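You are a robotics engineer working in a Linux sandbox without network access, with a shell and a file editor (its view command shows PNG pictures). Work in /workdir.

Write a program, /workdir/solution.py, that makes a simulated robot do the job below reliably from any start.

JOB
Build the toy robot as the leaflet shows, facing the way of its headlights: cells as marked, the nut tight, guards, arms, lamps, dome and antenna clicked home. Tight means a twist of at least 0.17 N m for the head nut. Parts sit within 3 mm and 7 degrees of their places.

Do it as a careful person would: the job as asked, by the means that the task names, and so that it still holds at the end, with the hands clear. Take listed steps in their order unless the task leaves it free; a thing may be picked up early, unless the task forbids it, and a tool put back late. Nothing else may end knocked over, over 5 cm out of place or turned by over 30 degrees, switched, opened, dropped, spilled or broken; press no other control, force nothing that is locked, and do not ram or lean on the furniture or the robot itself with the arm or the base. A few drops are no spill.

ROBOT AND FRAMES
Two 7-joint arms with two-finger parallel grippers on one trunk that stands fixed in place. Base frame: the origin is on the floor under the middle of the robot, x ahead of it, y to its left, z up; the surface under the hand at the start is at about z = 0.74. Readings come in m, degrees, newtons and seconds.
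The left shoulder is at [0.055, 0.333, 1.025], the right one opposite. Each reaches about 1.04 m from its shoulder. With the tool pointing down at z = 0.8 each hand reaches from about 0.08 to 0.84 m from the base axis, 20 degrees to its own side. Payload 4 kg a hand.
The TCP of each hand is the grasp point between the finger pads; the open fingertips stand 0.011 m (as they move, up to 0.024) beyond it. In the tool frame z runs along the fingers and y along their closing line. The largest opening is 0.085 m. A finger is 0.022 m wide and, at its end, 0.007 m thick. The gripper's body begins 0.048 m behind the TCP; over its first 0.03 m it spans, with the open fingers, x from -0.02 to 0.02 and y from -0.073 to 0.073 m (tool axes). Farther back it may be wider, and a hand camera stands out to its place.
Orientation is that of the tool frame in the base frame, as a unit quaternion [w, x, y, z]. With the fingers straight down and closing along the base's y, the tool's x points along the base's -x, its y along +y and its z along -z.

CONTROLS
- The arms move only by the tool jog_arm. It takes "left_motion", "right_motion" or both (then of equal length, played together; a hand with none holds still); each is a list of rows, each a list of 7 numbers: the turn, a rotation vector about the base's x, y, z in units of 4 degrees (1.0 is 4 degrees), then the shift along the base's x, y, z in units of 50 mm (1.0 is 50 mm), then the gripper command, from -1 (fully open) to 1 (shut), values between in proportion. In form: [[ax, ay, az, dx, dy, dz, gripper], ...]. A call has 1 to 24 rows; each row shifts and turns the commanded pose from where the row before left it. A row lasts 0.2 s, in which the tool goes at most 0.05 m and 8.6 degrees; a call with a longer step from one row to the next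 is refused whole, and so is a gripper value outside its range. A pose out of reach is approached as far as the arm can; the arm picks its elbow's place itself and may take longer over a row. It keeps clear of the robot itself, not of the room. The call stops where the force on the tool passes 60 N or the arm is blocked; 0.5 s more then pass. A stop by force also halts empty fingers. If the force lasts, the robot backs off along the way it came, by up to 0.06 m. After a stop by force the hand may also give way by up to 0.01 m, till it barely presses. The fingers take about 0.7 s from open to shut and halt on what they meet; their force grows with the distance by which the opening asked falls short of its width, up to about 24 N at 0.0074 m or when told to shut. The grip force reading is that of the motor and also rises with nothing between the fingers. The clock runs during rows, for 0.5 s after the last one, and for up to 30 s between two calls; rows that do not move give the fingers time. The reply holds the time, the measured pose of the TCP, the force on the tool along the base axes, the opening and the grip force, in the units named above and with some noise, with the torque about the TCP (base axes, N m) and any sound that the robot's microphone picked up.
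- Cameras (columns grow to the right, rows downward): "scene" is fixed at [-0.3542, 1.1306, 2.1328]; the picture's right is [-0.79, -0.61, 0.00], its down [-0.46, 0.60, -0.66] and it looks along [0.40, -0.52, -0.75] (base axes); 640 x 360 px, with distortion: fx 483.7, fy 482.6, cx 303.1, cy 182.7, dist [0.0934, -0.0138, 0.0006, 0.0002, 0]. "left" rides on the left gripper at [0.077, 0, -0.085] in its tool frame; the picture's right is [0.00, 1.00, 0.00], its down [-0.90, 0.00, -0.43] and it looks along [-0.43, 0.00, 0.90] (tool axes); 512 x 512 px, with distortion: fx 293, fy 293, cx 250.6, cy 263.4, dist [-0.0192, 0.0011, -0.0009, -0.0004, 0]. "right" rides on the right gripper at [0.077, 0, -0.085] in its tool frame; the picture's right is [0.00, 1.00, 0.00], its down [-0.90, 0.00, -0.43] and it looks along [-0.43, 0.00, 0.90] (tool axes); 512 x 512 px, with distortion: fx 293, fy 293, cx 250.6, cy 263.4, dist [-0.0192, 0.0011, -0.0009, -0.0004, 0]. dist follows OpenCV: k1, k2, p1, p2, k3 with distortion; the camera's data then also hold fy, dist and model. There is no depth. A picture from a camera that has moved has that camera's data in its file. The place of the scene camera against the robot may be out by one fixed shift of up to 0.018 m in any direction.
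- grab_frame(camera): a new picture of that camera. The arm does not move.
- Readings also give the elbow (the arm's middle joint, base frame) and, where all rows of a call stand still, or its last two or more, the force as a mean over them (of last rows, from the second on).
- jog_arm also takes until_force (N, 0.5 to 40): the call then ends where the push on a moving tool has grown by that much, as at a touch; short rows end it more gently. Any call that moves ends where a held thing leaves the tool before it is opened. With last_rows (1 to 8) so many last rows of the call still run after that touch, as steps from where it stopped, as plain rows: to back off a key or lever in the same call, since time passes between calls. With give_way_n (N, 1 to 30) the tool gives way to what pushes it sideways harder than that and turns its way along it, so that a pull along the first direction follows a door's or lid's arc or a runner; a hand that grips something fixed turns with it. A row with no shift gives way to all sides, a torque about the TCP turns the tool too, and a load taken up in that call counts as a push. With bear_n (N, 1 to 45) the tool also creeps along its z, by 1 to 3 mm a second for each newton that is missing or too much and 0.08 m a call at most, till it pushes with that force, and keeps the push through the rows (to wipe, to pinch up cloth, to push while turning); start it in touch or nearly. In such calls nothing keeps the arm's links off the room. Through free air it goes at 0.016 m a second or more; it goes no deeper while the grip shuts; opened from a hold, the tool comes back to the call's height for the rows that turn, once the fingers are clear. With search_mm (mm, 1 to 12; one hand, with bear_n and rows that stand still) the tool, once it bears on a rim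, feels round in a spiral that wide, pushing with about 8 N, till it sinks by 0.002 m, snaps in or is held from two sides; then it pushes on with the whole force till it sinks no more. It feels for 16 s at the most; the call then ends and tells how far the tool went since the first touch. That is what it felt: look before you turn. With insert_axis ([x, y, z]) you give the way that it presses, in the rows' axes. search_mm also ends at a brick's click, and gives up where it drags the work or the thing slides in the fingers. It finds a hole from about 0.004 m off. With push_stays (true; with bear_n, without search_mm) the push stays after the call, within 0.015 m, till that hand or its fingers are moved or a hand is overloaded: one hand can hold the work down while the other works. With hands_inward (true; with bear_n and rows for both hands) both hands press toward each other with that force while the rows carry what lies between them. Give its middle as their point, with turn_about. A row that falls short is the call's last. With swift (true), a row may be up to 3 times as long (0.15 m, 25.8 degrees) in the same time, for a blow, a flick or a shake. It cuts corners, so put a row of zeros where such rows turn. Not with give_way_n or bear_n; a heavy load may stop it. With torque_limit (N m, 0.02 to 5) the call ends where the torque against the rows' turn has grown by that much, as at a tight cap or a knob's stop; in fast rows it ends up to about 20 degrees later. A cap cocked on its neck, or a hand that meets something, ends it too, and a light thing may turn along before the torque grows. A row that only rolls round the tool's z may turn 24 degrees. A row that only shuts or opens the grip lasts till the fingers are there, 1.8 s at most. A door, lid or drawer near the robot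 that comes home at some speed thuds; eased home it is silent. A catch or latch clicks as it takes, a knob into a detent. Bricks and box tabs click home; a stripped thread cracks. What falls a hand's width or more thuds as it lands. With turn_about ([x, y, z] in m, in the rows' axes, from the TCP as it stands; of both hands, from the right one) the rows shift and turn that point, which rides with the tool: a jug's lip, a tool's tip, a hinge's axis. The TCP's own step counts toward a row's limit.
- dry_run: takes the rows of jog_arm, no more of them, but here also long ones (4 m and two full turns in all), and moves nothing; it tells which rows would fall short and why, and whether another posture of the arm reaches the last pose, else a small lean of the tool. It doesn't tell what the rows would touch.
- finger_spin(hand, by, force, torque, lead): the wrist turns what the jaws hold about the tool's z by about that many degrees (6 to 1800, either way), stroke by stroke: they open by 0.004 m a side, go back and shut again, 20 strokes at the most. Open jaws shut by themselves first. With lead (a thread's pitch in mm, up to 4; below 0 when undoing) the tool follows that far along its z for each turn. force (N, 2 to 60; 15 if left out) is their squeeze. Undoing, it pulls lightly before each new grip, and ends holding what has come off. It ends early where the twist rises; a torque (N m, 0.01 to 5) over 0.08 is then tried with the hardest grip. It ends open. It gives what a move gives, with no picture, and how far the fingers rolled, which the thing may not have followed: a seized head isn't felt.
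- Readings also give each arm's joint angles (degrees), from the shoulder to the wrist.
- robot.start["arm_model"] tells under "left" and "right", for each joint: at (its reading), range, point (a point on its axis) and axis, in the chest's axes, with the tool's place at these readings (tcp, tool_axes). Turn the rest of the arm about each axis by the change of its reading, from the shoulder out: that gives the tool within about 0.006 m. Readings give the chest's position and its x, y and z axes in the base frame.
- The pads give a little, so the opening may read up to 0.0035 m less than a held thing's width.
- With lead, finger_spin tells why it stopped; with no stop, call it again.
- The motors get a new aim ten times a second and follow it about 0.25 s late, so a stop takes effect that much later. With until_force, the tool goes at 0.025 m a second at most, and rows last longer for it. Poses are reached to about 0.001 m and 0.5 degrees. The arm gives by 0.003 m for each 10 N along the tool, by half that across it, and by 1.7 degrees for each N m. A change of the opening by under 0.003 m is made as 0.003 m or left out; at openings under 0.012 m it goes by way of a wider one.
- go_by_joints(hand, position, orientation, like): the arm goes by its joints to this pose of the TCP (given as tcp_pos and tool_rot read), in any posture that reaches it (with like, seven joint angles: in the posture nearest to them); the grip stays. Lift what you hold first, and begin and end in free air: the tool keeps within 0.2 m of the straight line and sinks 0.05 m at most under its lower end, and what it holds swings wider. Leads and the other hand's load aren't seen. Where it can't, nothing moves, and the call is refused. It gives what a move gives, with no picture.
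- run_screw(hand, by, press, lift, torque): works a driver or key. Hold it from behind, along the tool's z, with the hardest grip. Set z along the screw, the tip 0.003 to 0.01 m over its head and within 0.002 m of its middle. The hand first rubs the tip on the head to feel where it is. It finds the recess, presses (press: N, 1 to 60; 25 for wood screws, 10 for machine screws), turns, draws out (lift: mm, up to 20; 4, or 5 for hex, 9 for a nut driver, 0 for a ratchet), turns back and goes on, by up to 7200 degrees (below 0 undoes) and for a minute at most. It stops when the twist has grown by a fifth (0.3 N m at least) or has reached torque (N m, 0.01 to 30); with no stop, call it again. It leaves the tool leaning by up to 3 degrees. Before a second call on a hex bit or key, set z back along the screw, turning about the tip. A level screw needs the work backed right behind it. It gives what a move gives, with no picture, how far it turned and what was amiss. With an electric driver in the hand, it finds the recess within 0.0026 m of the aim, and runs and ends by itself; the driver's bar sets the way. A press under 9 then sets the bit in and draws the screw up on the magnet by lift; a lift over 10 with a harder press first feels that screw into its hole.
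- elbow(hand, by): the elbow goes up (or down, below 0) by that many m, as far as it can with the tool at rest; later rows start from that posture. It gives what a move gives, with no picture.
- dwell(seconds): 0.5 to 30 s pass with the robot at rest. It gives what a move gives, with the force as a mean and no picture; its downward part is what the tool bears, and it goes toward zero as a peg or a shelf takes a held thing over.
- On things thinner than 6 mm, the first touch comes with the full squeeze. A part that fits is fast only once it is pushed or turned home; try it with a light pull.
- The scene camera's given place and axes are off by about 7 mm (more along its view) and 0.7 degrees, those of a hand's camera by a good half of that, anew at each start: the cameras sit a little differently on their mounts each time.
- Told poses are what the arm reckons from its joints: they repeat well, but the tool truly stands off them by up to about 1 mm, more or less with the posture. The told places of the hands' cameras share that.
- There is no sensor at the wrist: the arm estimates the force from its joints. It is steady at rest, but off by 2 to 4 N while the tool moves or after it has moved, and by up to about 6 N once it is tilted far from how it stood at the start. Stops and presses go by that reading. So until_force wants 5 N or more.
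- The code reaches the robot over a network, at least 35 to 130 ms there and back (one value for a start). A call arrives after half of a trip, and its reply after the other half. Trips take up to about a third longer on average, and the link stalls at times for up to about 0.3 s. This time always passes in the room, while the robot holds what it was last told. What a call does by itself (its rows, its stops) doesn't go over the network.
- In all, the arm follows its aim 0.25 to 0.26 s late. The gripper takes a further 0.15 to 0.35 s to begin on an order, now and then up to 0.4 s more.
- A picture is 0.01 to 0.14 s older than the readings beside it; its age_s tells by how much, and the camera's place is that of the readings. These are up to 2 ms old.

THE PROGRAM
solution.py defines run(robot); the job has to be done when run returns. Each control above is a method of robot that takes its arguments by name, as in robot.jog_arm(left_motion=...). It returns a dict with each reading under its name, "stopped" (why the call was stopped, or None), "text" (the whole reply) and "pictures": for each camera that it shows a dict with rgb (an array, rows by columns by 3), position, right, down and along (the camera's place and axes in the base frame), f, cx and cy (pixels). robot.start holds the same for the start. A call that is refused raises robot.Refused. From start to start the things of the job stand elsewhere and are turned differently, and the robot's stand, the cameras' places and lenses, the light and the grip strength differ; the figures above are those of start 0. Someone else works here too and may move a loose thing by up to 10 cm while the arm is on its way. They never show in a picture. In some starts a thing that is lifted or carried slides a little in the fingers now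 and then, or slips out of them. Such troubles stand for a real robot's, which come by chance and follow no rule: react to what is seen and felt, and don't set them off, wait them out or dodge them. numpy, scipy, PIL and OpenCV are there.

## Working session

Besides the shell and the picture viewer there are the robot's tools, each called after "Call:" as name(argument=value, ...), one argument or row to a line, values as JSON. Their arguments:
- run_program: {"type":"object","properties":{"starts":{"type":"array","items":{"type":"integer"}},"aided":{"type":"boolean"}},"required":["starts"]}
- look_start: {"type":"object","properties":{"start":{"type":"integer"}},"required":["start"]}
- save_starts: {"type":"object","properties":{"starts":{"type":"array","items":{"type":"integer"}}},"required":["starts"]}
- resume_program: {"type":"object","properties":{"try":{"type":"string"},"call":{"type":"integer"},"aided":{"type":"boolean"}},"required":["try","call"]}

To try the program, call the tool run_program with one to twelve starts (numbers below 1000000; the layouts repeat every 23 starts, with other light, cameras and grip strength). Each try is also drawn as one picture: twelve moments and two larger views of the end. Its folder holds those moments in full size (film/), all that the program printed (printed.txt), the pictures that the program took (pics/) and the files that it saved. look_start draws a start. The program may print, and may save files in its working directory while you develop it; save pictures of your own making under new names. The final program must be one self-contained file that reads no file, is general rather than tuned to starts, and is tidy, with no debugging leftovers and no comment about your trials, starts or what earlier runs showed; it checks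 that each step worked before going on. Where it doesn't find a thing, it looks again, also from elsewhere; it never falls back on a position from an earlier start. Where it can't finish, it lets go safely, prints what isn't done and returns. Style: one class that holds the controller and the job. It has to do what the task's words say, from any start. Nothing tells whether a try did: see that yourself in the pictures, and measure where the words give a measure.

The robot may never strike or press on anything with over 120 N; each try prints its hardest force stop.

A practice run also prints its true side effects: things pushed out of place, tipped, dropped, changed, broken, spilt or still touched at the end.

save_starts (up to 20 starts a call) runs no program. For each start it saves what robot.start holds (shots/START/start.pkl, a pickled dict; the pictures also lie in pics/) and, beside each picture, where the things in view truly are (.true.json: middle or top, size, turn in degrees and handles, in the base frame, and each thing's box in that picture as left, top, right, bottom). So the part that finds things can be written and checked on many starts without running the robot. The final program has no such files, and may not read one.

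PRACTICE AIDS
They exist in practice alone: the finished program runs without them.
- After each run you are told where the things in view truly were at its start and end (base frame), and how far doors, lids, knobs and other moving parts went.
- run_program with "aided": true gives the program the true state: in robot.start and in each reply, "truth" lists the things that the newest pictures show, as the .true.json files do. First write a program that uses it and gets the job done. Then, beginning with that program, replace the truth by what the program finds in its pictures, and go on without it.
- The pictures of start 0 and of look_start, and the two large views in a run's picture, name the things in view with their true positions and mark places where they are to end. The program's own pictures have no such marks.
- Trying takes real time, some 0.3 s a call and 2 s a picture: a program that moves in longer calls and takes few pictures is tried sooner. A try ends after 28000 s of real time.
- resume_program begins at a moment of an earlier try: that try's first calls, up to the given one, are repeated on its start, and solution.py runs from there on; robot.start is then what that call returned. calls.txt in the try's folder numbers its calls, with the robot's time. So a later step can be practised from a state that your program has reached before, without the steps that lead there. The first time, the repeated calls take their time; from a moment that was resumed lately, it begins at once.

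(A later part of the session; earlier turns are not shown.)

```bash
cd /workdir; cat src/a_head.py src/b_kin.py src/c_mesh.py
```

```text
"""Builds the toy robot of the leaflet with two arms and their hand cameras."""
import contextlib
import functools
import itertools
from types import SimpleNamespace as Record

import cv2
import numpy as np
from scipy import linalg, ndimage
from scipy.sparse.csgraph import dijkstra
from scipy.spatial.distance import cdist
from scipy.spatial.transform import Rotation

MM = 0.001
UP = np.array([0.0, 0.0, 1.0])
HANDS = ("left", "right")
OTHER = {"left": "right", "right": "left"}
TABLE_TOP, MAT_TOP = 0.740, 0.748


# ---------------------------------------------------------------- rigid poses (4 x 4, metres)

def unit(v):
    v = np.asarray(v, float)
    return v / np.maximum(np.linalg.norm(v, axis=-1, keepdims=True), 1e-12)


def turn(axis, degrees):
    """Pose(s) turned about the coordinate axis 0, 1 or 2."""
    a = np.radians(degrees)
    T = np.tile(np.eye(4), np.shape(a) + (1, 1))
    i, j = (axis + 1) % 3, (axis + 2) % 3
    T[..., i, i] = T[..., j, j] = np.cos(a)
    T[..., j, i], T[..., i, j] = np.sin(a), -np.sin(a)
    return T


def shift(x, y=None, z=None):
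    T = np.eye(4)
    T[:3, 3] = x if y is None else (x, y, z)
    return T


def pose(position, rotation):
    T = shift(position)
    T[:3, :3] = rotation[:3, :3]
    return T


def inverse(T):
    return np.linalg.inv(T)


def moved(T, points):
    return np.asarray(points) @ np.swapaxes(T[..., :3, :3], -1, -2) + (T[:3, 3] if T.ndim == 2 else T[:, None, :3, 3])


def nudged(T, step):
    """T shifted, and turned about its own origin, along the world's axes."""
    return pose(T[:3, 3] + step[:3], Rotation.from_rotvec(step[3:]).as_matrix() @ T[:3, :3])


def offset(A, B):
    """The step for which nudged(B, step) is A."""
    return np.r_[A[:3, 3] - B[:3, 3], Rotation.from_matrix(A[:3, :3] @ B[:3, :3].T).as_rotvec()]


def apart(A, B):
    """Distance and angle in degrees between two poses."""
    step = offset(A, B)
    return np.linalg.norm(step[:3]), np.degrees(np.linalg.norm(step[3:]))


def angle(a, b):
    return np.degrees(np.arccos(np.clip(np.sum(unit(a) * unit(b), axis=-1), -1, 1)))


def aligning(a, b):
    """The least turn that takes direction a to direction b."""
    return pose(np.zeros(3), Rotation.align_vectors([unit(b)], [unit(a)])[0].as_matrix())


def bearing(direction):
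    return np.degrees(np.arctan2(direction[1], direction[0]))


def heading(T):
    return bearing(T[:, 0])


def levelled(T):
    """The pose that stands upright on the mat where T is."""
    return pose(np.r_[T[:2, 3], MAT_TOP], turn(2, heading(T)))


def slope(yaw, descent):
    """The direction towards yaw that goes down by so many degrees."""
    return (turn(2, yaw) @ turn(1, descent))[:3, 0]


def downward(yaw, lean=0.0):
    """The tool pointing down with its camera looking towards yaw; it leans that way too."""
    return turn(2, yaw) @ turn(1, 180.0 - lean)


def eased(rows):
    """Shares of a way for steps of at most one of its rows, shorter at the two ends."""
    count = int(np.ceil(rows + 1e-6))
    return np.r_[0.35, 1:count, count - 0.35, count] / count if count > 1 else np.ones(1)


def between(A, B, stride):
    """Poses on the straight way from A to B."""
    distance, degrees = apart(B, A)
    return [nudged(A, share * offset(B, A)) for share in eased(max(distance / stride, degrees / 8))]


# ---------------------------------------------------------------- the arms' kinematics

SIDE = {"left": 1.0, "right": -1.0}
JOINT_LOW = np.array([-175.0, -126.0, -175.0, 2.0, -175.0, -117.0, -175.0])
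JOINT_HIGH = np.array([175.0, 126.0, 175.0, 145.0, 175.0, 117.0, 175.0])
UPPER_ARM, FOREARM, WRIST_TO_TCP = 0.4208, 0.3143, 0.3095
MOUNT = pose([0.0769, 0, -0.0847], Rotation.from_euler("zy", [90, -25.5], degrees=True).as_matrix())


def shoulder(hand):
    return np.array([0.06, 0.33 * SIDE[hand], 1.025])


def joint_signs(hand):
    s = SIDE[hand]
    return np.array([-s, 1, s, 1, s, 1, s])


def forward(hand, joints):
    """Tool poses, elbows and wrists for rows of joint angles."""
    s = SIDE[hand]
    a = np.atleast_2d(joints) * joint_signs(hand)
    T = shift(shoulder(hand)) @ turn(2, a[:, 0]) @ turn(1, a[:, 1]) @ shift(0, 0.0117 * s, 0) @ turn(2, a[:, 2])
    T = T @ shift(0, 0, UPPER_ARM) @ turn(1, a[:, 3])
    elbow = T[:, :3, 3]
    T = T @ shift(0, -0.0129 * s, FOREARM) @ turn(2, a[:, 4]) @ turn(1, a[:, 5])
    return T @ shift(0, 0, WRIST_TO_TCP) @ turn(2, a[:, 6] + 180), elbow, T[:, :3, 3]


def postures(hand, tools):
    """The joint angles that reach the poses with the elbow up; NaN where there are none."""
    tools = np.reshape(tools, (-1, 4, 4))
    wrist = tools[:, :3, 3] - WRIST_TO_TCP * tools[:, :3, 2]
    aim = wrist - shoulder(hand)
    for _ in range(3):
        reach = np.linalg.norm(aim, axis=1, keepdims=True)
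        along = aim / reach
        cosine = (UPPER_ARM ** 2 + reach ** 2 - FOREARM ** 2) / (2 * UPPER_ARM * reach)
        near = np.clip(cosine, -0.9999, 0.9999)
        upper = near * along + np.sqrt(1 - near ** 2) * np.cross(along, unit(np.cross(UP, along)))
        a = np.zeros((len(tools), 7))
        a[:, 0] = np.degrees(np.arctan2(along[:, 1], along[:, 0]))
        a[:, 1] = np.degrees(np.arctan2(np.sum(upper[:, :2] * unit(along[:, :2]), axis=1), upper[:, 2]))
        a[:, 3] = angle(upper, aim - UPPER_ARM * upper)
        aim = aim + wrist - forward(hand, a * joint_signs(hand))[2]
    R = np.swapaxes(turn(2, a[:, 0]) @ turn(1, a[:, 1] + a[:, 3]), 1, 2) @ tools
    a[:, 4] = np.degrees(np.arctan2(R[:, 1, 2], R[:, 0, 2]))
    a[:, 5] = np.degrees(np.arccos(np.clip(R[:, 2, 2], -1, 1)))
    a[:, 6] = np.degrees(np.arctan2(-R[:, 2, 1], R[:, 2, 0]))
    a[np.abs(cosine[:, 0]) > 0.9999] = np.nan
    return a * joint_signs(hand)


def skeleton(hand, joints):
    """Points of the arm for rows of joint angles: five of its links (the third is the elbow), the wrist, and the hand."""
    tool, elbow, wrist = forward(hand, joints)
    links = [shoulder(hand) + k * (elbow - shoulder(hand)) for k in (0.5, 0.75, 1)] + [elbow + k * (wrist - elbow) / 3 for k in (1, 2, 3)]
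    return np.concatenate([np.stack(links, 1), moved(tool, [(0, 0, -0.2), (0, 0, -0.1), (0, 0, 0), MOUNT[:3, 3]])], axis=1)


def swivel(hand, joints):
    """How far the elbow has swung from its highest place, in degrees."""
    _, elbow, wrist = forward(hand, joints)
    along, upper = unit(wrist[0] - shoulder(hand)), elbow[0] - shoulder(hand)
    across = unit(np.cross(UP, along))
    return np.degrees(np.arctan2(upper @ across, upper @ np.cross(along, across)))


def follow(hand, joints, tools):
    """The postures of an arm that follows the poses with the least motion of its joints."""
    track, probe = [], np.r_[np.zeros((1, 7)), 0.01 * np.eye(7)]
    for goal in list(tools) + [tools[-1]]:
        T = forward(hand, joints + probe)[0]
        spin = T[1:, :3, :3] @ T[0, :3, :3].T
        slopes = np.c_[T[1:, :3, 3] - T[0, :3, 3], spin[:, 2, 1], spin[:, 0, 2], spin[:, 1, 0]].T / 0.01
        joints = joints + slopes.T @ np.linalg.solve(slopes @ slopes.T + 1e-9 * np.eye(6), offset(goal, T[0]))
        track.append(joints)
    track = np.array(track[:-2] + track[-1:])
    track[np.linalg.norm(forward(hand, track)[0][:, :3, 3] - np.array(tools)[:, :3, 3], axis=1) > 0.02] = np.nan
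    return track


def sweep(hand, first, last):
    """Tool poses, at most a row apart, of an arm that goes straight by its joints from one posture to another."""
    shares = np.linspace(0, 1, 17)
    tools = forward(hand, first + np.outer(shares, last - first))[0]
    ways = np.linalg.norm(np.diff(tools[:, :3, 3], axis=0), axis=1)
    turns = np.degrees(Rotation.from_matrix(tools[1:, :3, :3] @ np.swapaxes(tools[:-1, :3, :3], 1, 2)).magnitude())
    rows = np.r_[0, np.cumsum(np.maximum(np.maximum(ways / 0.036, turns / 7.8), np.abs(last - first).max() / 160 + 1e-6))]
    return forward(hand, first + np.outer(np.interp(eased(rows[-1]) * rows[-1], rows, shares), last - first))[0]

# ---------------------------------------------------------------- shapes (drawn in mm)

MATERIALS = ("other", "mat", "wood", "blue", "navy", "red", "green", "orange", "gold", "grey",
             "black", "cream", "steel", "brass", "glass", "hand")
MATERIAL = {name: i for i, name in enumerate(MATERIALS)}


def circle(radius, count=24):
    a = np.linspace(0, 2 * np.pi, count, endpoint=False)
    return radius * (1 + 3.3 / count ** 2) * np.c_[np.cos(a), np.sin(a)]


def oblong(half_x, half_y, radius=0.0, count=5):
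    """A rectangle, with rounded corners if a radius is given."""
    points = []
    for k, (sx, sy) in enumerate(((1, 1), (-1, 1), (-1, -1), (1, -1))):
        for a in np.radians(90 * k + np.linspace(0, 90, count if radius else 1)):
            points.append((sx * (half_x - radius) + radius * np.cos(a), sy * (half_y - radius) + radius * np.sin(a)))
    return np.array(points)


def resampled(outline, angles):
    """Where rays from the origin cross a convex outline."""
    side = np.roll(outline, -1, axis=0) - outline
    normal = np.c_[side[:, 1], -side[:, 0]]
    rays = np.c_[np.cos(angles), np.sin(angles)]
    return rays / np.max(rays @ (normal / np.sum(normal * outline, axis=1, keepdims=True)).T, axis=1, keepdims=True)


def skin(loops, material, capped=True):
    """A surface over a sequence of loops with equally many points."""
    rows, count = len(loops), len(loops[0])
    points = np.concatenate(loops)
    a = np.arange((rows - 1) * count)
    b = a - a % count + (a + 1) % count
    faces = [np.c_[a, b, b + count], np.c_[a, b + count, a + count]]
    if capped:
        fan = np.arange(1, count - 1)
        faces += [np.c_[0 * fan, fan + 1, fan], np.c_[0 * fan, fan, fan + 1] + (rows - 1) * count]
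    else:
        faces = [f % ((rows - 1) * count) for f in faces]
    return [(points, np.concatenate(faces), MATERIAL[material])]


def stack(material, *levels, hollow=False):
    """A solid through (outline, height) levels; a hollow one closes on its first level."""
    outlines = [o for o, _ in levels]
    if len({len(o) for o in outlines}) > 1:
        angles = np.concatenate([np.arctan2(o[:, 1], o[:, 0]) for o in outlines])
        angles = np.unique(np.round(angles % (2 * np.pi), 6))
        outlines = [resampled(o, angles) for o in outlines]
    loops = [np.c_[o, np.full(len(o), z)] for o, (_, z) in zip(outlines, levels)]
    return skin(loops + loops[:hollow], material, capped=not hollow)


def prism(material, outline, bottom, top):
    return stack(material, (outline, bottom), (outline, top))


def block(material, xs, ys, zs):
    return prism(material, oblong(np.ptp(xs) / 2, np.ptp(ys) / 2) + (np.mean(xs), np.mean(ys)), *zs)


def turned(material, *profile, hollow=False, count=24):
    """A solid of revolution through (radius, height) points."""
    return stack(material, *[(circle(r, count), z) for r, z in profile], hollow=hollow)


def cap(radius, bottom, height, steps=5):
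    """The profile of half an ellipsoid."""
    return [(radius * np.cos(a), bottom + height * np.sin(a)) for a in np.linspace(0, 1.5, steps + 1)]


def placed(T, pieces):
    return [(moved(T, points), faces, material) for points, faces, material in pieces]


def mirrored(pieces):
    """The pieces and their mirror images across the x-z plane."""
    return pieces + [(points * (1, -1, 1), faces[:, ::-1], material) for points, faces, material in pieces]


def mesh(pieces, spacing=2.5):
    """Triangles, edges and surface points of the pieces, in metres."""
    starts = np.cumsum([0] + [len(p[0]) for p in pieces])
    points = np.concatenate([p[0] for p in pieces]) * MM
    faces = np.concatenate([p[1] + s for p, s in zip(pieces, starts)])
    materials = np.concatenate([np.full(len(p[1]), p[2]) for p in pieces])
    a, b, c = points[faces].transpose(1, 0, 2)
    normals = unit(np.cross(b - a, c - a) / MM ** 2)
    ends = np.sort(np.stack([faces, np.roll(faces, -1, axis=1)], axis=2).reshape(-1, 2), axis=1)
    order = np.lexsort(ends.T)
    edges, beside = ends[order[::2]], (order // 3).reshape(-1, 2)
    bend = angle(normals[beside[:, 0]], normals[beside[:, 1]])
    rng = np.random.default_rng(0)
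    area = np.linalg.norm(np.cross(b - a, c - a), axis=1) / 2
    which = rng.choice(len(faces), int(6 * area.sum() / (spacing * MM) ** 2), p=area / area.sum())
    inner = np.einsum("nk,nkj->nj", rng.dirichlet((1, 1, 1), len(which)), points[faces[which]])
    rims = points[edges[bend > 40]]
    rims = (rims[:, :1] + np.linspace(0, 1, 24)[:, None] * (rims[:, 1:] - rims[:, :1])).reshape(-1, 3)
    cloud = np.concatenate([rims, inner])
    cloud = cloud[np.unique(np.round(cloud / (spacing * MM)), axis=0, return_index=True)[1]]
    corners = points[np.unique(faces)]
    centre = (corners.min(0) + corners.max(0)) / 2
    return Record(points=points, faces=faces, materials=materials, normals=normals, cloud=cloud,
                  edges=edges[bend > 1], beside=beside[bend > 1], sharp=bend[bend > 1] > 33,
                  corners=corners, middle=inner.mean(0), centre=centre, radius=np.linalg.norm(corners - centre, axis=1).max())



def joined(bodies):
    """One shape made of several, each at its pose."""
    gather = lambda piece: np.concatenate([piece(k, shape, T) for k, (shape, T) in enumerate(bodies)])
    first_point, first_face = (np.cumsum([0] + [len(getattr(s, name)) for s, _ in bodies]) for name in ("points", "faces"))
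    corners = gather(lambda k, s, T: moved(T, s.corners))
    centre = (corners.min(0) + corners.max(0)) / 2
    return Record(points=gather(lambda k, s, T: moved(T, s.points)), faces=gather(lambda k, s, T: s.faces + first_point[k]),
                  materials=gather(lambda k, s, T: s.materials), normals=gather(lambda k, s, T: s.normals @ T[:3, :3].T),
                  cloud=gather(lambda k, s, T: moved(T, s.cloud)), edges=gather(lambda k, s, T: s.edges + first_point[k]),
                  beside=gather(lambda k, s, T: s.beside + first_face[k]), sharp=gather(lambda k, s, T: s.sharp),
                  corners=corners, middle=moved(bodies[0][1], bodies[0][0].middle), centre=centre,
                  radius=np.linalg.norm(corners - centre, axis=1).max())
```

```bash
cd /workdir; cat src/d_shapes.py src/e_render.py src/f_colour.py
```

```text
PANEL_SLOT, ANTENNA_BLOCK, MAT_HALF = (-105, 160), (-70, -385), (140, 430)


# Each part is drawn as it sits on the finished robot: x to the front, z up, its foot at z = 0.

def base_pieces():
    deck, bay_y = 40, 23
    bay = oblong(25.75, 13.4)
    hull = oblong(55, 45, 6)
    half = np.concatenate([hull[:10], [(-55, 0), (55, 0)]]) - (0, bay_y)
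    side = placed(shift(0, bay_y, 0), stack("grey", (half, 8), (half, deck), (bay, deck), (bay, 28)))
    side += block("grey", (-30, 30), (45, 68), (36, deck))
    rib = (15, 3.9)
    side += placed(shift(0, 57, 0), stack("grey", (oblong(*rib), deck), (oblong(*rib), 46.4),
                                             (oblong(rib[0] - 1, rib[1] - 1), 46.4 + 1.5)))
    track = oblong(64, 18, 17.99, 7) + (0, 18)
    side += placed(turn(0, 90), prism("black", track, -67.8, -46.4))
    for x in (-45, -15, 15, 45):
        side += placed(shift(x, 67.8, 18) @ turn(0, -90), turned("gold", (13, 0), (13, 0.4), count=16))
    side += placed(shift(55, 26, 25) @ turn(1, 90), turned("glass", *cap(8, 0, 5.8, 3), count=16))
    marks = []
    for s in (1, -1):
        bar = prism("black", oblong(1.95, 8), deck, deck + 0.1)
        cross = prism("red", oblong(1.95, 8), deck, deck + 0.1) + prism("red", oblong(8, 1.95), deck, deck + 0.1)
        marks += placed(shift(41 * s, bay_y * s, 0), bar) + placed(shift(41 * s, -bay_y * s, 0), cross)
    square = oblong(5, 5)
    mast = stack("steel", (square, deck), (square, 206.5), (0.75 * square, 208))
    return mirrored(side) + marks + mast + turned("steel", (3, 208), (3, 218), count=12)


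def guard_pieces():
    outline = np.array([(-60, 0), (60, 0), (60, 3), (25, 13), (-25, 13), (-60, 3)])
    return placed(turn(0, 90), prism("red", outline, -11.5, 11.5))


def cell_pieces():
    """The cell stands about its middle, its plus end up."""
    r = 12.8
    pieces = turned("navy", (r, -25), (r, 9.7)) + turned("cream", (r, 9.7), (r, 23))
    return pieces + turned("steel", (3.3, 23), (3.3, 25), count=12)


def cover_pieces():
    hole, wall, inside = oblong(5.4, 5.4), oblong(33, 43, 5), oblong(31, 41, 3)
    boss = circle(19.8)
    return stack("blue", (hole, 19), (inside, 19), (inside, 0), (wall, 0), (wall, 21), (boss, 21),
                 (boss, 34), (hole, 34), hollow=True)


def waist_pieces():
    r, hole = 22.75, 7.5
    return turned("black", (hole, 0), (r, 0), (r, 17.8), (hole, 17.8), hollow=True, count=32)


def torso_pieces():
    hole, wall = oblong(5.4, 5.4), oblong(23, 39, 5.3)
    top, shelf = 68, 43.8
    side = block("blue", (-11.8, 11.8), (39, 63), (34.8, shelf))
    peg = oblong(4.5, 4.5)
    side += placed(shift(0, 52, 0), stack("grey", (peg, shelf), (peg, 56.2), (0.75 * peg, 56.2 + 2)))
    side += prism("gold", np.array([(17.8, 28), (-4.8, 28 + 7), (-4.8, 28 - 7)]), top, top + 0.1)
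    front = [(26.7, 30), 23.2, (8.5, 50)]
    back = [(18.4, 22), 15, (8.5, 50)]
    for s, (wall_y, lip_y, zs) in ((1, front), (-1, back)):
        side += block("blue", (s * 23, s * 30.8), wall_y, zs)
        side += block("blue", (s * 28, s * 30.8), (lip_y, wall_y[0]), zs)
        side += block("blue", (s * 23, s * 30.8), (0, wall_y[0]), (zs[0], zs[0] + 3))
    return stack("blue", (hole, 0), (wall, 0), (wall, top), (hole, top), hollow=True) + mirrored(side)


def panel_pieces():
    face = placed(shift(2, 0, 0), block("black", (0, 0.1), (-18.5, 18.5), (32.5, 46)))
    for y, material in ((-12.8, "red"), (0, "gold"), (12.8, "green")):
        face += placed(shift(2, y, 23) @ turn(1, 90), turned(material, (4.8, 0), (4.8, 0.1), count=14))
    return block("cream", (-2, 2), (-26, 26), (0, 54.3)) + face


def backpack_pieces():
    """The origin is under the antenna's socket; the flange is ahead."""
    top, hole = 50, circle(3.2, 12)
    wall = oblong(10, 18, 4) + (0, 0)
    pieces = stack("gold", (wall, 0), (wall, top), (hole, top), (hole, 38))
    pieces += block("gold", (0 + 10, 15), (-13.5, 13.5), (0, top))
    return pieces + block("gold", (15, 19), (-18, 18), (0, top))


def neck_pieces():
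    r, hole = 16.7, 7.5
    return turned("brass", (hole, 0), (r, 0), (r, 12), (hole, 12), hollow=True, count=32)


def head_pieces():
    hole, wall = oblong(5.4, 5.4), oblong(23, 27, 5)
    top, rim, ear = 37.9, 43.8, 23.2
    pieces = stack("grey", (hole, 0), (wall, 0), (wall, top), (hole, top), hollow=True)
    pieces += turned("grey", (14.4, top), (17.3, top), (17.3, rim), (14.4, rim), hollow=True)
    side = block("grey", (-8.8, 8.8), (27, 45), (14, ear))
    side += placed(shift(0, 36.9, 0), turned("steel", (2.6, ear), (2.6, 31.2), count=12))
    side += block("gold", (23, 23 + 0.2), (4, 17.5), (19.5, 30))
    return pieces + mirrored(side) + block("black", (23, 23 + 0.1), (-22.8, 22.8), (4, 34))


def nut_pieces():
    r, hole, step = 12.3, 3.2, 3.2
    return turned("brass", (hole, 0), (8.7, 0), (8.7, step), (r, step), (r, 17.3), (hole, 17.3), hollow=True)


def arm_pieces():
    """The origin is under the shoulder's socket."""
    hole, cube, peg = oblong(4.3, 4.3), oblong(11, 11, 2.8), oblong(3.5, 3.5)
    pieces = stack("grey", (hole, 14), (hole, 0), (cube, 0), (cube, 20.9), (0.72 * cube, 22))
    pieces += placed(shift(0, 0, 10.6) @ turn(1, 90), turned("black", (8.45, 11), (8.45, 53.6), count=16))
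    pieces += block("grey", (53.6, 73.5), (-8.9, 8.9), (0.5, 10.1))
    return pieces + placed(shift(64.7, 0, 0), stack("grey", (peg, 10.1), (peg, 21.4), (0.7 * peg, 21.4 + 2)))


def claw_pieces():
    """The origin is under its square hole."""
    hole, wall, top = oblong(3.7, 3.7), oblong(9, 9) + (0, 0), 12
    section = np.array([(8.9, 0, 0), (8.9, 0, top), (16, 0, top), (16, 0, 0)])
    ring = skin([moved(shift(22.3, 0, 0) @ turn(2, a), section) for a in np.linspace(29, 360 - 29, 21)], "red")
    return stack("red", (hole, 0), (wall, 0), (wall, top), (hole, top), hollow=True) + ring


def antenna_pieces():
    pieces = turned("steel", (2.8, 1.5), (2.8, 13), count=12)
    pieces += turned("black", (6.75, 13), (6.75, 29), (2.3, 32.2), count=16)
    ball = [(5 * np.sin(a), 88 - 5 * np.cos(a)) for a in np.linspace(0.3, 3.0, 7)]
    return pieces + turned("steel", (2, 32.2), (2, 88 - 4), count=12) + turned("red", *ball, count=12)


def dome_pieces():
    return turned("orange", (18.5, 22), (18.5, 0), (20.8, 0), *cap(20.8, 21, 13), count=32)


def lamp_pieces(colour):
    return turned(colour, (3, 9), (3, 0), (7.15, 0), *cap(7.15, 12.4, 6.9, 4), count=16)


def leaflet_pieces():
    """The card leans back from its foot, which runs along y."""
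    return placed(turn(1, 25), block("cream", (0, 2), (-220, 220), (0, 300)))


def stand_pieces():
    """What is fixed on the mat: the panel's slot, the antenna's block and the cells' cradles."""
    slot = stack("wood", *[(o + PANEL_SLOT, z) for o, z in ((oblong(7.5, 32), 0), (oblong(7.5, 32), 14),
                                                             (oblong(2.7, 27), 14), (oblong(2.7, 27), 0.1))])
    cradles = [block("wood", (x - 1.5, x + 1.5), (y - 10, y + 10), (0, 4))[0] for x in (-113, -88) for y in (273, 368)]
    return slot + cradles + prism("wood", oblong(9, 9) + ANTENNA_BLOCK, 0, 11)


def finger_pieces(opening):
    """The hand in its tool frame; only the faces of the pads are drawn exactly."""
    gap, tip = opening / MM / 2 - 0.3, finger_tip(opening) / MM
    face = oblong(11, 18.75, 2.5, 3) + (0, tip - 18.75)
    pad = placed(turn(0, 90), prism("black", face, -gap - 0.2, -gap) + prism("hand", face, -gap - 6.9, -gap - 0.2))
    back = block("hand", (-9, 9), (gap + 5, gap + 14), (tip - 40, tip - 5))
    links = skin([np.c_[oblong(21, w) + (0, y), np.full(4, z)] for w, y, z in
                  ((30, 46, -90), (18, gap + 17, tip - 48), (11, gap + 9, tip - 37))], "hand")
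    return mirrored(pad + back + links) + block("hand", (-20, 20), (-40, 40), (-90, -46))


def finger_tip(opening):
    """How far the finger tips stand beyond the TCP."""
    return -0.0329 + np.sqrt(0.05715 ** 2 - (opening / 2 - 0.005) ** 2)


SHAPES = {name: mesh(pieces) for name, pieces in {
    "base": base_pieces(), "guard": guard_pieces(), "cell": cell_pieces(), "cover": cover_pieces(),
    "waist ring": waist_pieces(), "torso": torso_pieces(), "panel": panel_pieces(),
    "backpack": backpack_pieces(), "neck ring": neck_pieces(), "head": head_pieces(), "nut": nut_pieces(),
    "arm": arm_pieces(), "claw": claw_pieces(), "antenna": antenna_pieces(), "dome": dome_pieces(),
    "red lamp": lamp_pieces("red"), "green lamp": lamp_pieces("green")}.items()}
MAT = mesh(block("mat", (-140, 140), (-430, 430), (-8, 0)), 40)
LEAFLET, STANDS = mesh(leaflet_pieces(), 12), mesh(stand_pieces())

# ---------------------------------------------------------------- drawing shapes into a view

def project(view, points):
    """Pixels and depths of world points."""
    local = (np.asarray(points) - view.camera[:3, 3]) @ view.camera[:3, :3]
    return view.focal * local[..., :2] / np.maximum(local[..., 2:], 1e-3) + view.centre, local[..., 2]


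def rays(view, pixels):
    flat = (np.asarray(pixels, float) - view.centre) / view.focal
    return unit(np.concatenate([flat, np.ones(flat.shape[:-1] + (1,))], axis=-1) @ view.camera[:3, :3].T)


def at_height(view, pixels, z):
    d = rays(view, pixels)
    return view.camera[:3, 3] + d * (z - view.camera[2, 3]) / np.minimum(d[..., 2:], -1e-3)


def window(view, shape, T, margin):
    """The pixel box (left, top, right, bottom) round a shape, or None if it is out of view."""
    pixels, depth = project(view, moved(T, shape.corners))
    pixels = pixels[depth > 0.02]
    if not len(pixels):
        return None
    size = view.image.shape[1::-1]
    low = np.clip(np.floor(pixels.min(0) - margin), 0, size).astype(int)
    high = np.clip(np.ceil(pixels.max(0) + margin), 0, size).astype(int)
    return None if np.any(high - low <= margin) else np.r_[low, high]


def spans(first, last):
    """For ranges of integers: the range that each member belongs to, and the member."""
    count = np.maximum(last - first + 1, 0)
    owner = np.repeat(np.arange(len(count)), count)
    return owner, np.arange(len(owner)) - np.repeat(np.cumsum(count) - count - first, count)


def render(view, bodies, box, step=1):
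    """The nearest face at every step-th pixel of the box; face -1 stands for nothing."""
    corners = np.concatenate([moved(T, s.points)[s.faces] for s, T in bodies])
    normals = np.concatenate([s.normals @ T[:3, :3].T for s, T in bodies])
    levels = np.sum(normals * corners[:, 0], axis=1)
    pixels, depth = project(view, corners)
    pixels = (pixels - box[:2]) / step
    width, height = (box[2:] - box[:2] + step - 1) // step
    clearance = normals @ view.camera[:3, 3] - levels
    keep = np.flatnonzero((clearance > 1e-6) & (depth.min(1) > 0.012) & (pixels[..., 0].max(1) >= 0)
                          & (pixels[..., 0].min(1) <= width))
    tri = pixels[keep]
    tri = np.take_along_axis(tri, np.argsort(tri[..., 1], axis=1)[..., None], axis=1)
    face, row = spans(np.ceil(np.maximum(tri[:, 0, 1], 0)).astype(int),
                      np.floor(np.minimum(tri[:, 2, 1], height - 1)).astype(int))
    (x0, y0), (x1, y1), (x2, y2) = tri[face].transpose(1, 2, 0)
    long = x0 + (x2 - x0) * (row - y0) / (y2 - y0 + 1e-9)
    short = np.where(row < y1, x0 + (x1 - x0) * (row - y0) / (y1 - y0 + 1e-9),
                     x1 + (x2 - x1) * (row - y1) / (y2 - y1 + 1e-9))
    line, column = spans(np.ceil(np.clip(np.minimum(long, short), 0, width)).astype(int),
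                         np.floor(np.clip(np.maximum(long, short), -1, width - 1)).astype(int))
    face = keep[face]
    slope = -(normals[face] @ view.camera[:3, :3]) / clearance[face, None]
    start = (slope[:, 0] * (box[0] - view.centre[0]) / view.focal[0]
             + slope[:, 1] * (box[1] + step * row - view.centre[1]) / view.focal[1] + slope[:, 2])
    nearness = start[line] + (slope[:, 0] * step / view.focal[0])[line] * column
    keys = np.full(width * height, -1)
    np.maximum.at(keys, (row * width)[line] + column, (nearness * 1e6).astype(np.int64) << 20 | face[line])
    return Record(face=np.where(keys < 0, -1, keys & 0xFFFFF).reshape(height, width), box=box, step=step,
                  normals=np.r_[normals, [UP]], levels=np.r_[levels, -10.0],
                  materials=np.concatenate([s.materials for s, _ in bodies] + [[MATERIAL["other"]]]),
                  body=np.concatenate([np.full(len(s.faces), k) for k, (s, _) in enumerate(bodies)] + [[-1]]))


def outline(view, shape, T, others, spacing=2.5):
    """Points on the visible edges of a shape, with the materials to their two sides."""
    box = window(view, shape, T, 5)
    if box is None:
        return None
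    eye = moved(inverse(T), view.camera[:3, 3])
    facing = np.sum(shape.normals * (eye - shape.points[shape.faces[:, 0]]), axis=1)[shape.beside] > 0
    edges = shape.edges[(facing[:, 0] != facing[:, 1]) | (shape.sharp & facing[:, 0])]
    ends, depth = project(view, moved(T, shape.points[edges]))
    along = ends[:, 1] - ends[:, 0]
    length = np.minimum(np.linalg.norm(along, axis=1), 900) * (depth.min(1) > 0.02) / spacing
    reached = np.r_[0, np.cumsum(length)]
    edge, tick = spans(np.ceil(reached[:-1]).astype(int), np.ceil(reached[1:]).astype(int) - 1)
    share = ((tick - reached[edge]) / length[edge])[:, None]
    points = (1 - share) * shape.points[edges[edge, 0]] + share * shape.points[edges[edge, 1]]
    world = moved(T, points)
    normal = unit(along[edge])[:, ::-1] * (1, -1)
    probes = project(view, world)[0][:, None] + np.array([-1.3, 1.3, -3.0, 3.0])[:, None] * normal[:, None]
    probes = np.round(probes).astype(int) - box[:2]
    inside = np.all((probes >= 0) & (probes < box[2:] - box[:2]), axis=(1, 2))
    drawn = render(view, [(shape, T)] + others, box)
    face = drawn.face[tuple(np.clip(probes, 0, box[2:] - box[:2] - 1)[..., ::-1].transpose(2, 0, 1))]
    normals, materials, body = drawn.normals[face], drawn.materials[face], drawn.body[face]
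    above = np.sum(normals * world[:, None], axis=2) - drawn.levels[face]
    reach = 0.8 * MM + 2.5 * np.linalg.norm(world - view.camera[:3, 3], axis=1, keepdims=True) / view.focal[0]
    own = (np.abs(above) < reach) & (body == 0)
    crease = own[:, 0] & own[:, 1] & (materials[:, 0] == materials[:, 1])
    keep = inside & own[:, :2].any(1) & np.all(above[:, :2] > -reach, axis=1)
    keep &= np.all(materials != MATERIAL["hand"], axis=1)
    keep &= ~crease | (np.sum(normals[:, 0] * normals[:, 1], axis=1) < 0.86)
    plain = np.all((materials[:, :2] == materials[:, 2:]) & (np.sum(normals[:, :2] * normals[:, 2:], axis=2) > 0.8), axis=1)
    return Record(points=points[keep], normal=normal[keep], materials=materials[keep, :2], plain=plain[keep],
                  edges=edges[edge][keep], share=share[keep]) if keep.sum() > 3 else None



# ---------------------------------------------------------------- colours

# Each material's shades against the mat: share; mean brightness, blueness, redness; their spread (Cholesky).
SHADES = {
    "mat": [(100, -0.2, -0.3, 0, 18, 0.2, 2, -0.3, 0, 1.8)],
    "wood": [(100, 0.7, -17, 14, 19, 0.7, 2.6, -1.4, -1, 2.5)],
    "blue": [(5, -78, 53, -27, 23, -0.1, 6.6, 0, -2.3, 3),
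             (26, -75, 47, -23, 26, -0.1, 8.9, 0.6, -4.6, 3.3),
             (69, -3, 58, -27, 21, -1.9, 7.9, 1.3, -5, 2.3)],
    "navy": [(53, -46, 78, -25, 24, 3.8, 6.9, -1.2, -3.3, 2.7),
             (47, -21, 71, -21, 24, -5.9, 9.1, 2.7, -3.7, 2.3)],
    "red": [(7, -90, -14, 102, 27, 2.1, 3.8, -3.1, -4.3, 13),
            (54, -52, -7.1, 112, 21, 1.9, 3.8, -3.8, -7.3, 8.4),
            (39, -20, 6.1, 68, 21, 2.7, 3.8, -11, -11, 9.8)],
    "green": [(63, -58, -68, -91, 21, 1.7, 5, -1.7, 5, 6.5),
              (37, -32, -50, -77, 25, 12, 11, 11, 11, 3.6)],
    "orange": [(23, -53, -51, 59, 33, 1.9, 8.2, -1.6, -5.2, 3.4),
               (77, -43, -70, 70, 24, -2.8, 6.3, -0.4, -2.1, 3)],
    "gold": [(32, -52, -60, 22, 30, 4.3, 13, -2.6, -3.1, 3),
             (37, -42, -87, 25, 29, -3.3, 8.3, -3, -0.9, 3.5),
             (31, 27, -56, -2.1, 15, 1.8, 10, -0.8, -1.8, 5.1)],
    "grey": [(20, -47, 7.7, -2.6, 24, 1.5, 4.4, -0.4, -1.4, 2.4),
             (80, 14, 17, -6.9, 24, 0.9, 2.3, -0.4, -0.4, 1.8)],
    "black": [(17, -147, -6.2, 5.1, 29, 2.2, 6.4, -1, -1.5, 3.8),
              (83, -90, 9.6, -2.4, 29, 3, 3.6, -1.6, -0.6, 2.6)],
    "cream": [(18, -13, -2.6, 2.2, 23, -0.3, 3.6, -0.3, -1.4, 2.5),
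              (82, 29, 10, -4.3, 22, 1.9, 3.1, -1, -0.8, 1.9)],
    "steel": [(44, -40, -1.6, 3.5, 21, 1.9, 6, -0.8, -3.6, 3.1),
              (56, -17, 14, -5.1, 20, 1.3, 3.5, -0.6, -1.3, 2.2)],
    "brass": [(16, -80, -79, 37, 21, -0.1, 7.9, -1, -0.1, 7.4),
              (56, -24, -63, 20, 38, 4.4, 6.4, -5.1, -2, 3.2),
              (29, 33, -38, -3.3, 19, 7.2, 12, -4.7, -5.1, 5.2)],
    "glass": [(100, -4.3, -10, 0.1, 22, 1.5, 3.3, -1.2, -0.9, 2.1)],
}
TONE_LOW, TONE_STEP, TONE_COUNT = np.array([-230, -130, -120]), np.array([12, 2.5, 2.5]), (28, 100, 108)


def colour_tables():
    """For every tone and material: how well the two agree, and the log odds against the bare bench."""
    tone = TONE_LOW + TONE_STEP * (np.indices(TONE_COUNT).reshape(3, -1).T + 0.5)
    density = np.full((len(tone), len(MATERIALS)), 2e-8, np.float32)
    for name, shades in SHADES.items():
        for share, *numbers in shades:
            spread = np.zeros((3, 3))
            spread[np.tril_indices(3)] = numbers[3:]
            far = np.sum(((tone - numbers[:3]) @ np.linalg.inv(spread).T) ** 2, axis=1)
            density[:, MATERIAL[name]] += share / 1400 / np.linalg.det(spread) * (1 + far / 8) ** -5.5
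    fits = density / (density + 0.15 * density.max(1, keepdims=True) + 1e-7)
    fits[:, MATERIAL["other"]] = 1
    bench = 0.6 * density[:, [MATERIAL["mat"]]] + 0.4 * density[:, [MATERIAL["wood"]]]
    return fits, np.clip(np.log(density / (bench + 0.03 * density.max(1, keepdims=True) + 1e-7)), -3, 3)


COLOUR_FITS, COLOUR_ODDS = colour_tables()


def colour_index(view, colours):
    """Rows of the colour tables for colours from a view."""
    r, g, b = np.moveaxis(colours * (128 / view.white).astype(np.float32), -1, 0)
    total = r + g + b + 45
    tone = (100 * np.log(total / 429), 300 * (b - g) / total, 300 * (r - g) / total)
    return np.ravel_multi_index([((t - low) / step).astype(int) for t, low, step in zip(tone, TONE_LOW, TONE_STEP)],
                                TONE_COUNT, mode="clip")


def whiteness(views):
    """The colour of the mat in a camera's views."""
    pixels = np.mgrid[4:508:6, 4:316:6].reshape(2, -1).T
    colours = []
    for view in views:
        x, y, _ = at_height(view, pixels, MAT_TOP).T
        colours.append(view.image[pixels[:, 1], pixels[:, 0]][(x > 0.2) & (x < 0.75) & (np.abs(y - 0.1) < 0.55)])
    colours = np.concatenate(colours) + 1.0
    tints = np.log(colours[:, ::2] / colours[:, 1:2])
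    tint = np.array([0.145, -0.29])
    for width in (0.07, 0.05, 0.03, 0.03):
        weight = np.exp(-0.5 * np.sum(((tints - tint) / width) ** 2, axis=1)) * (colours[:, 1] > 60)
        tint = weight @ tints / weight.sum()
    return np.exp([tint[0], 0, tint[1]]) * (weight @ colours[:, 1] / weight.sum())
```

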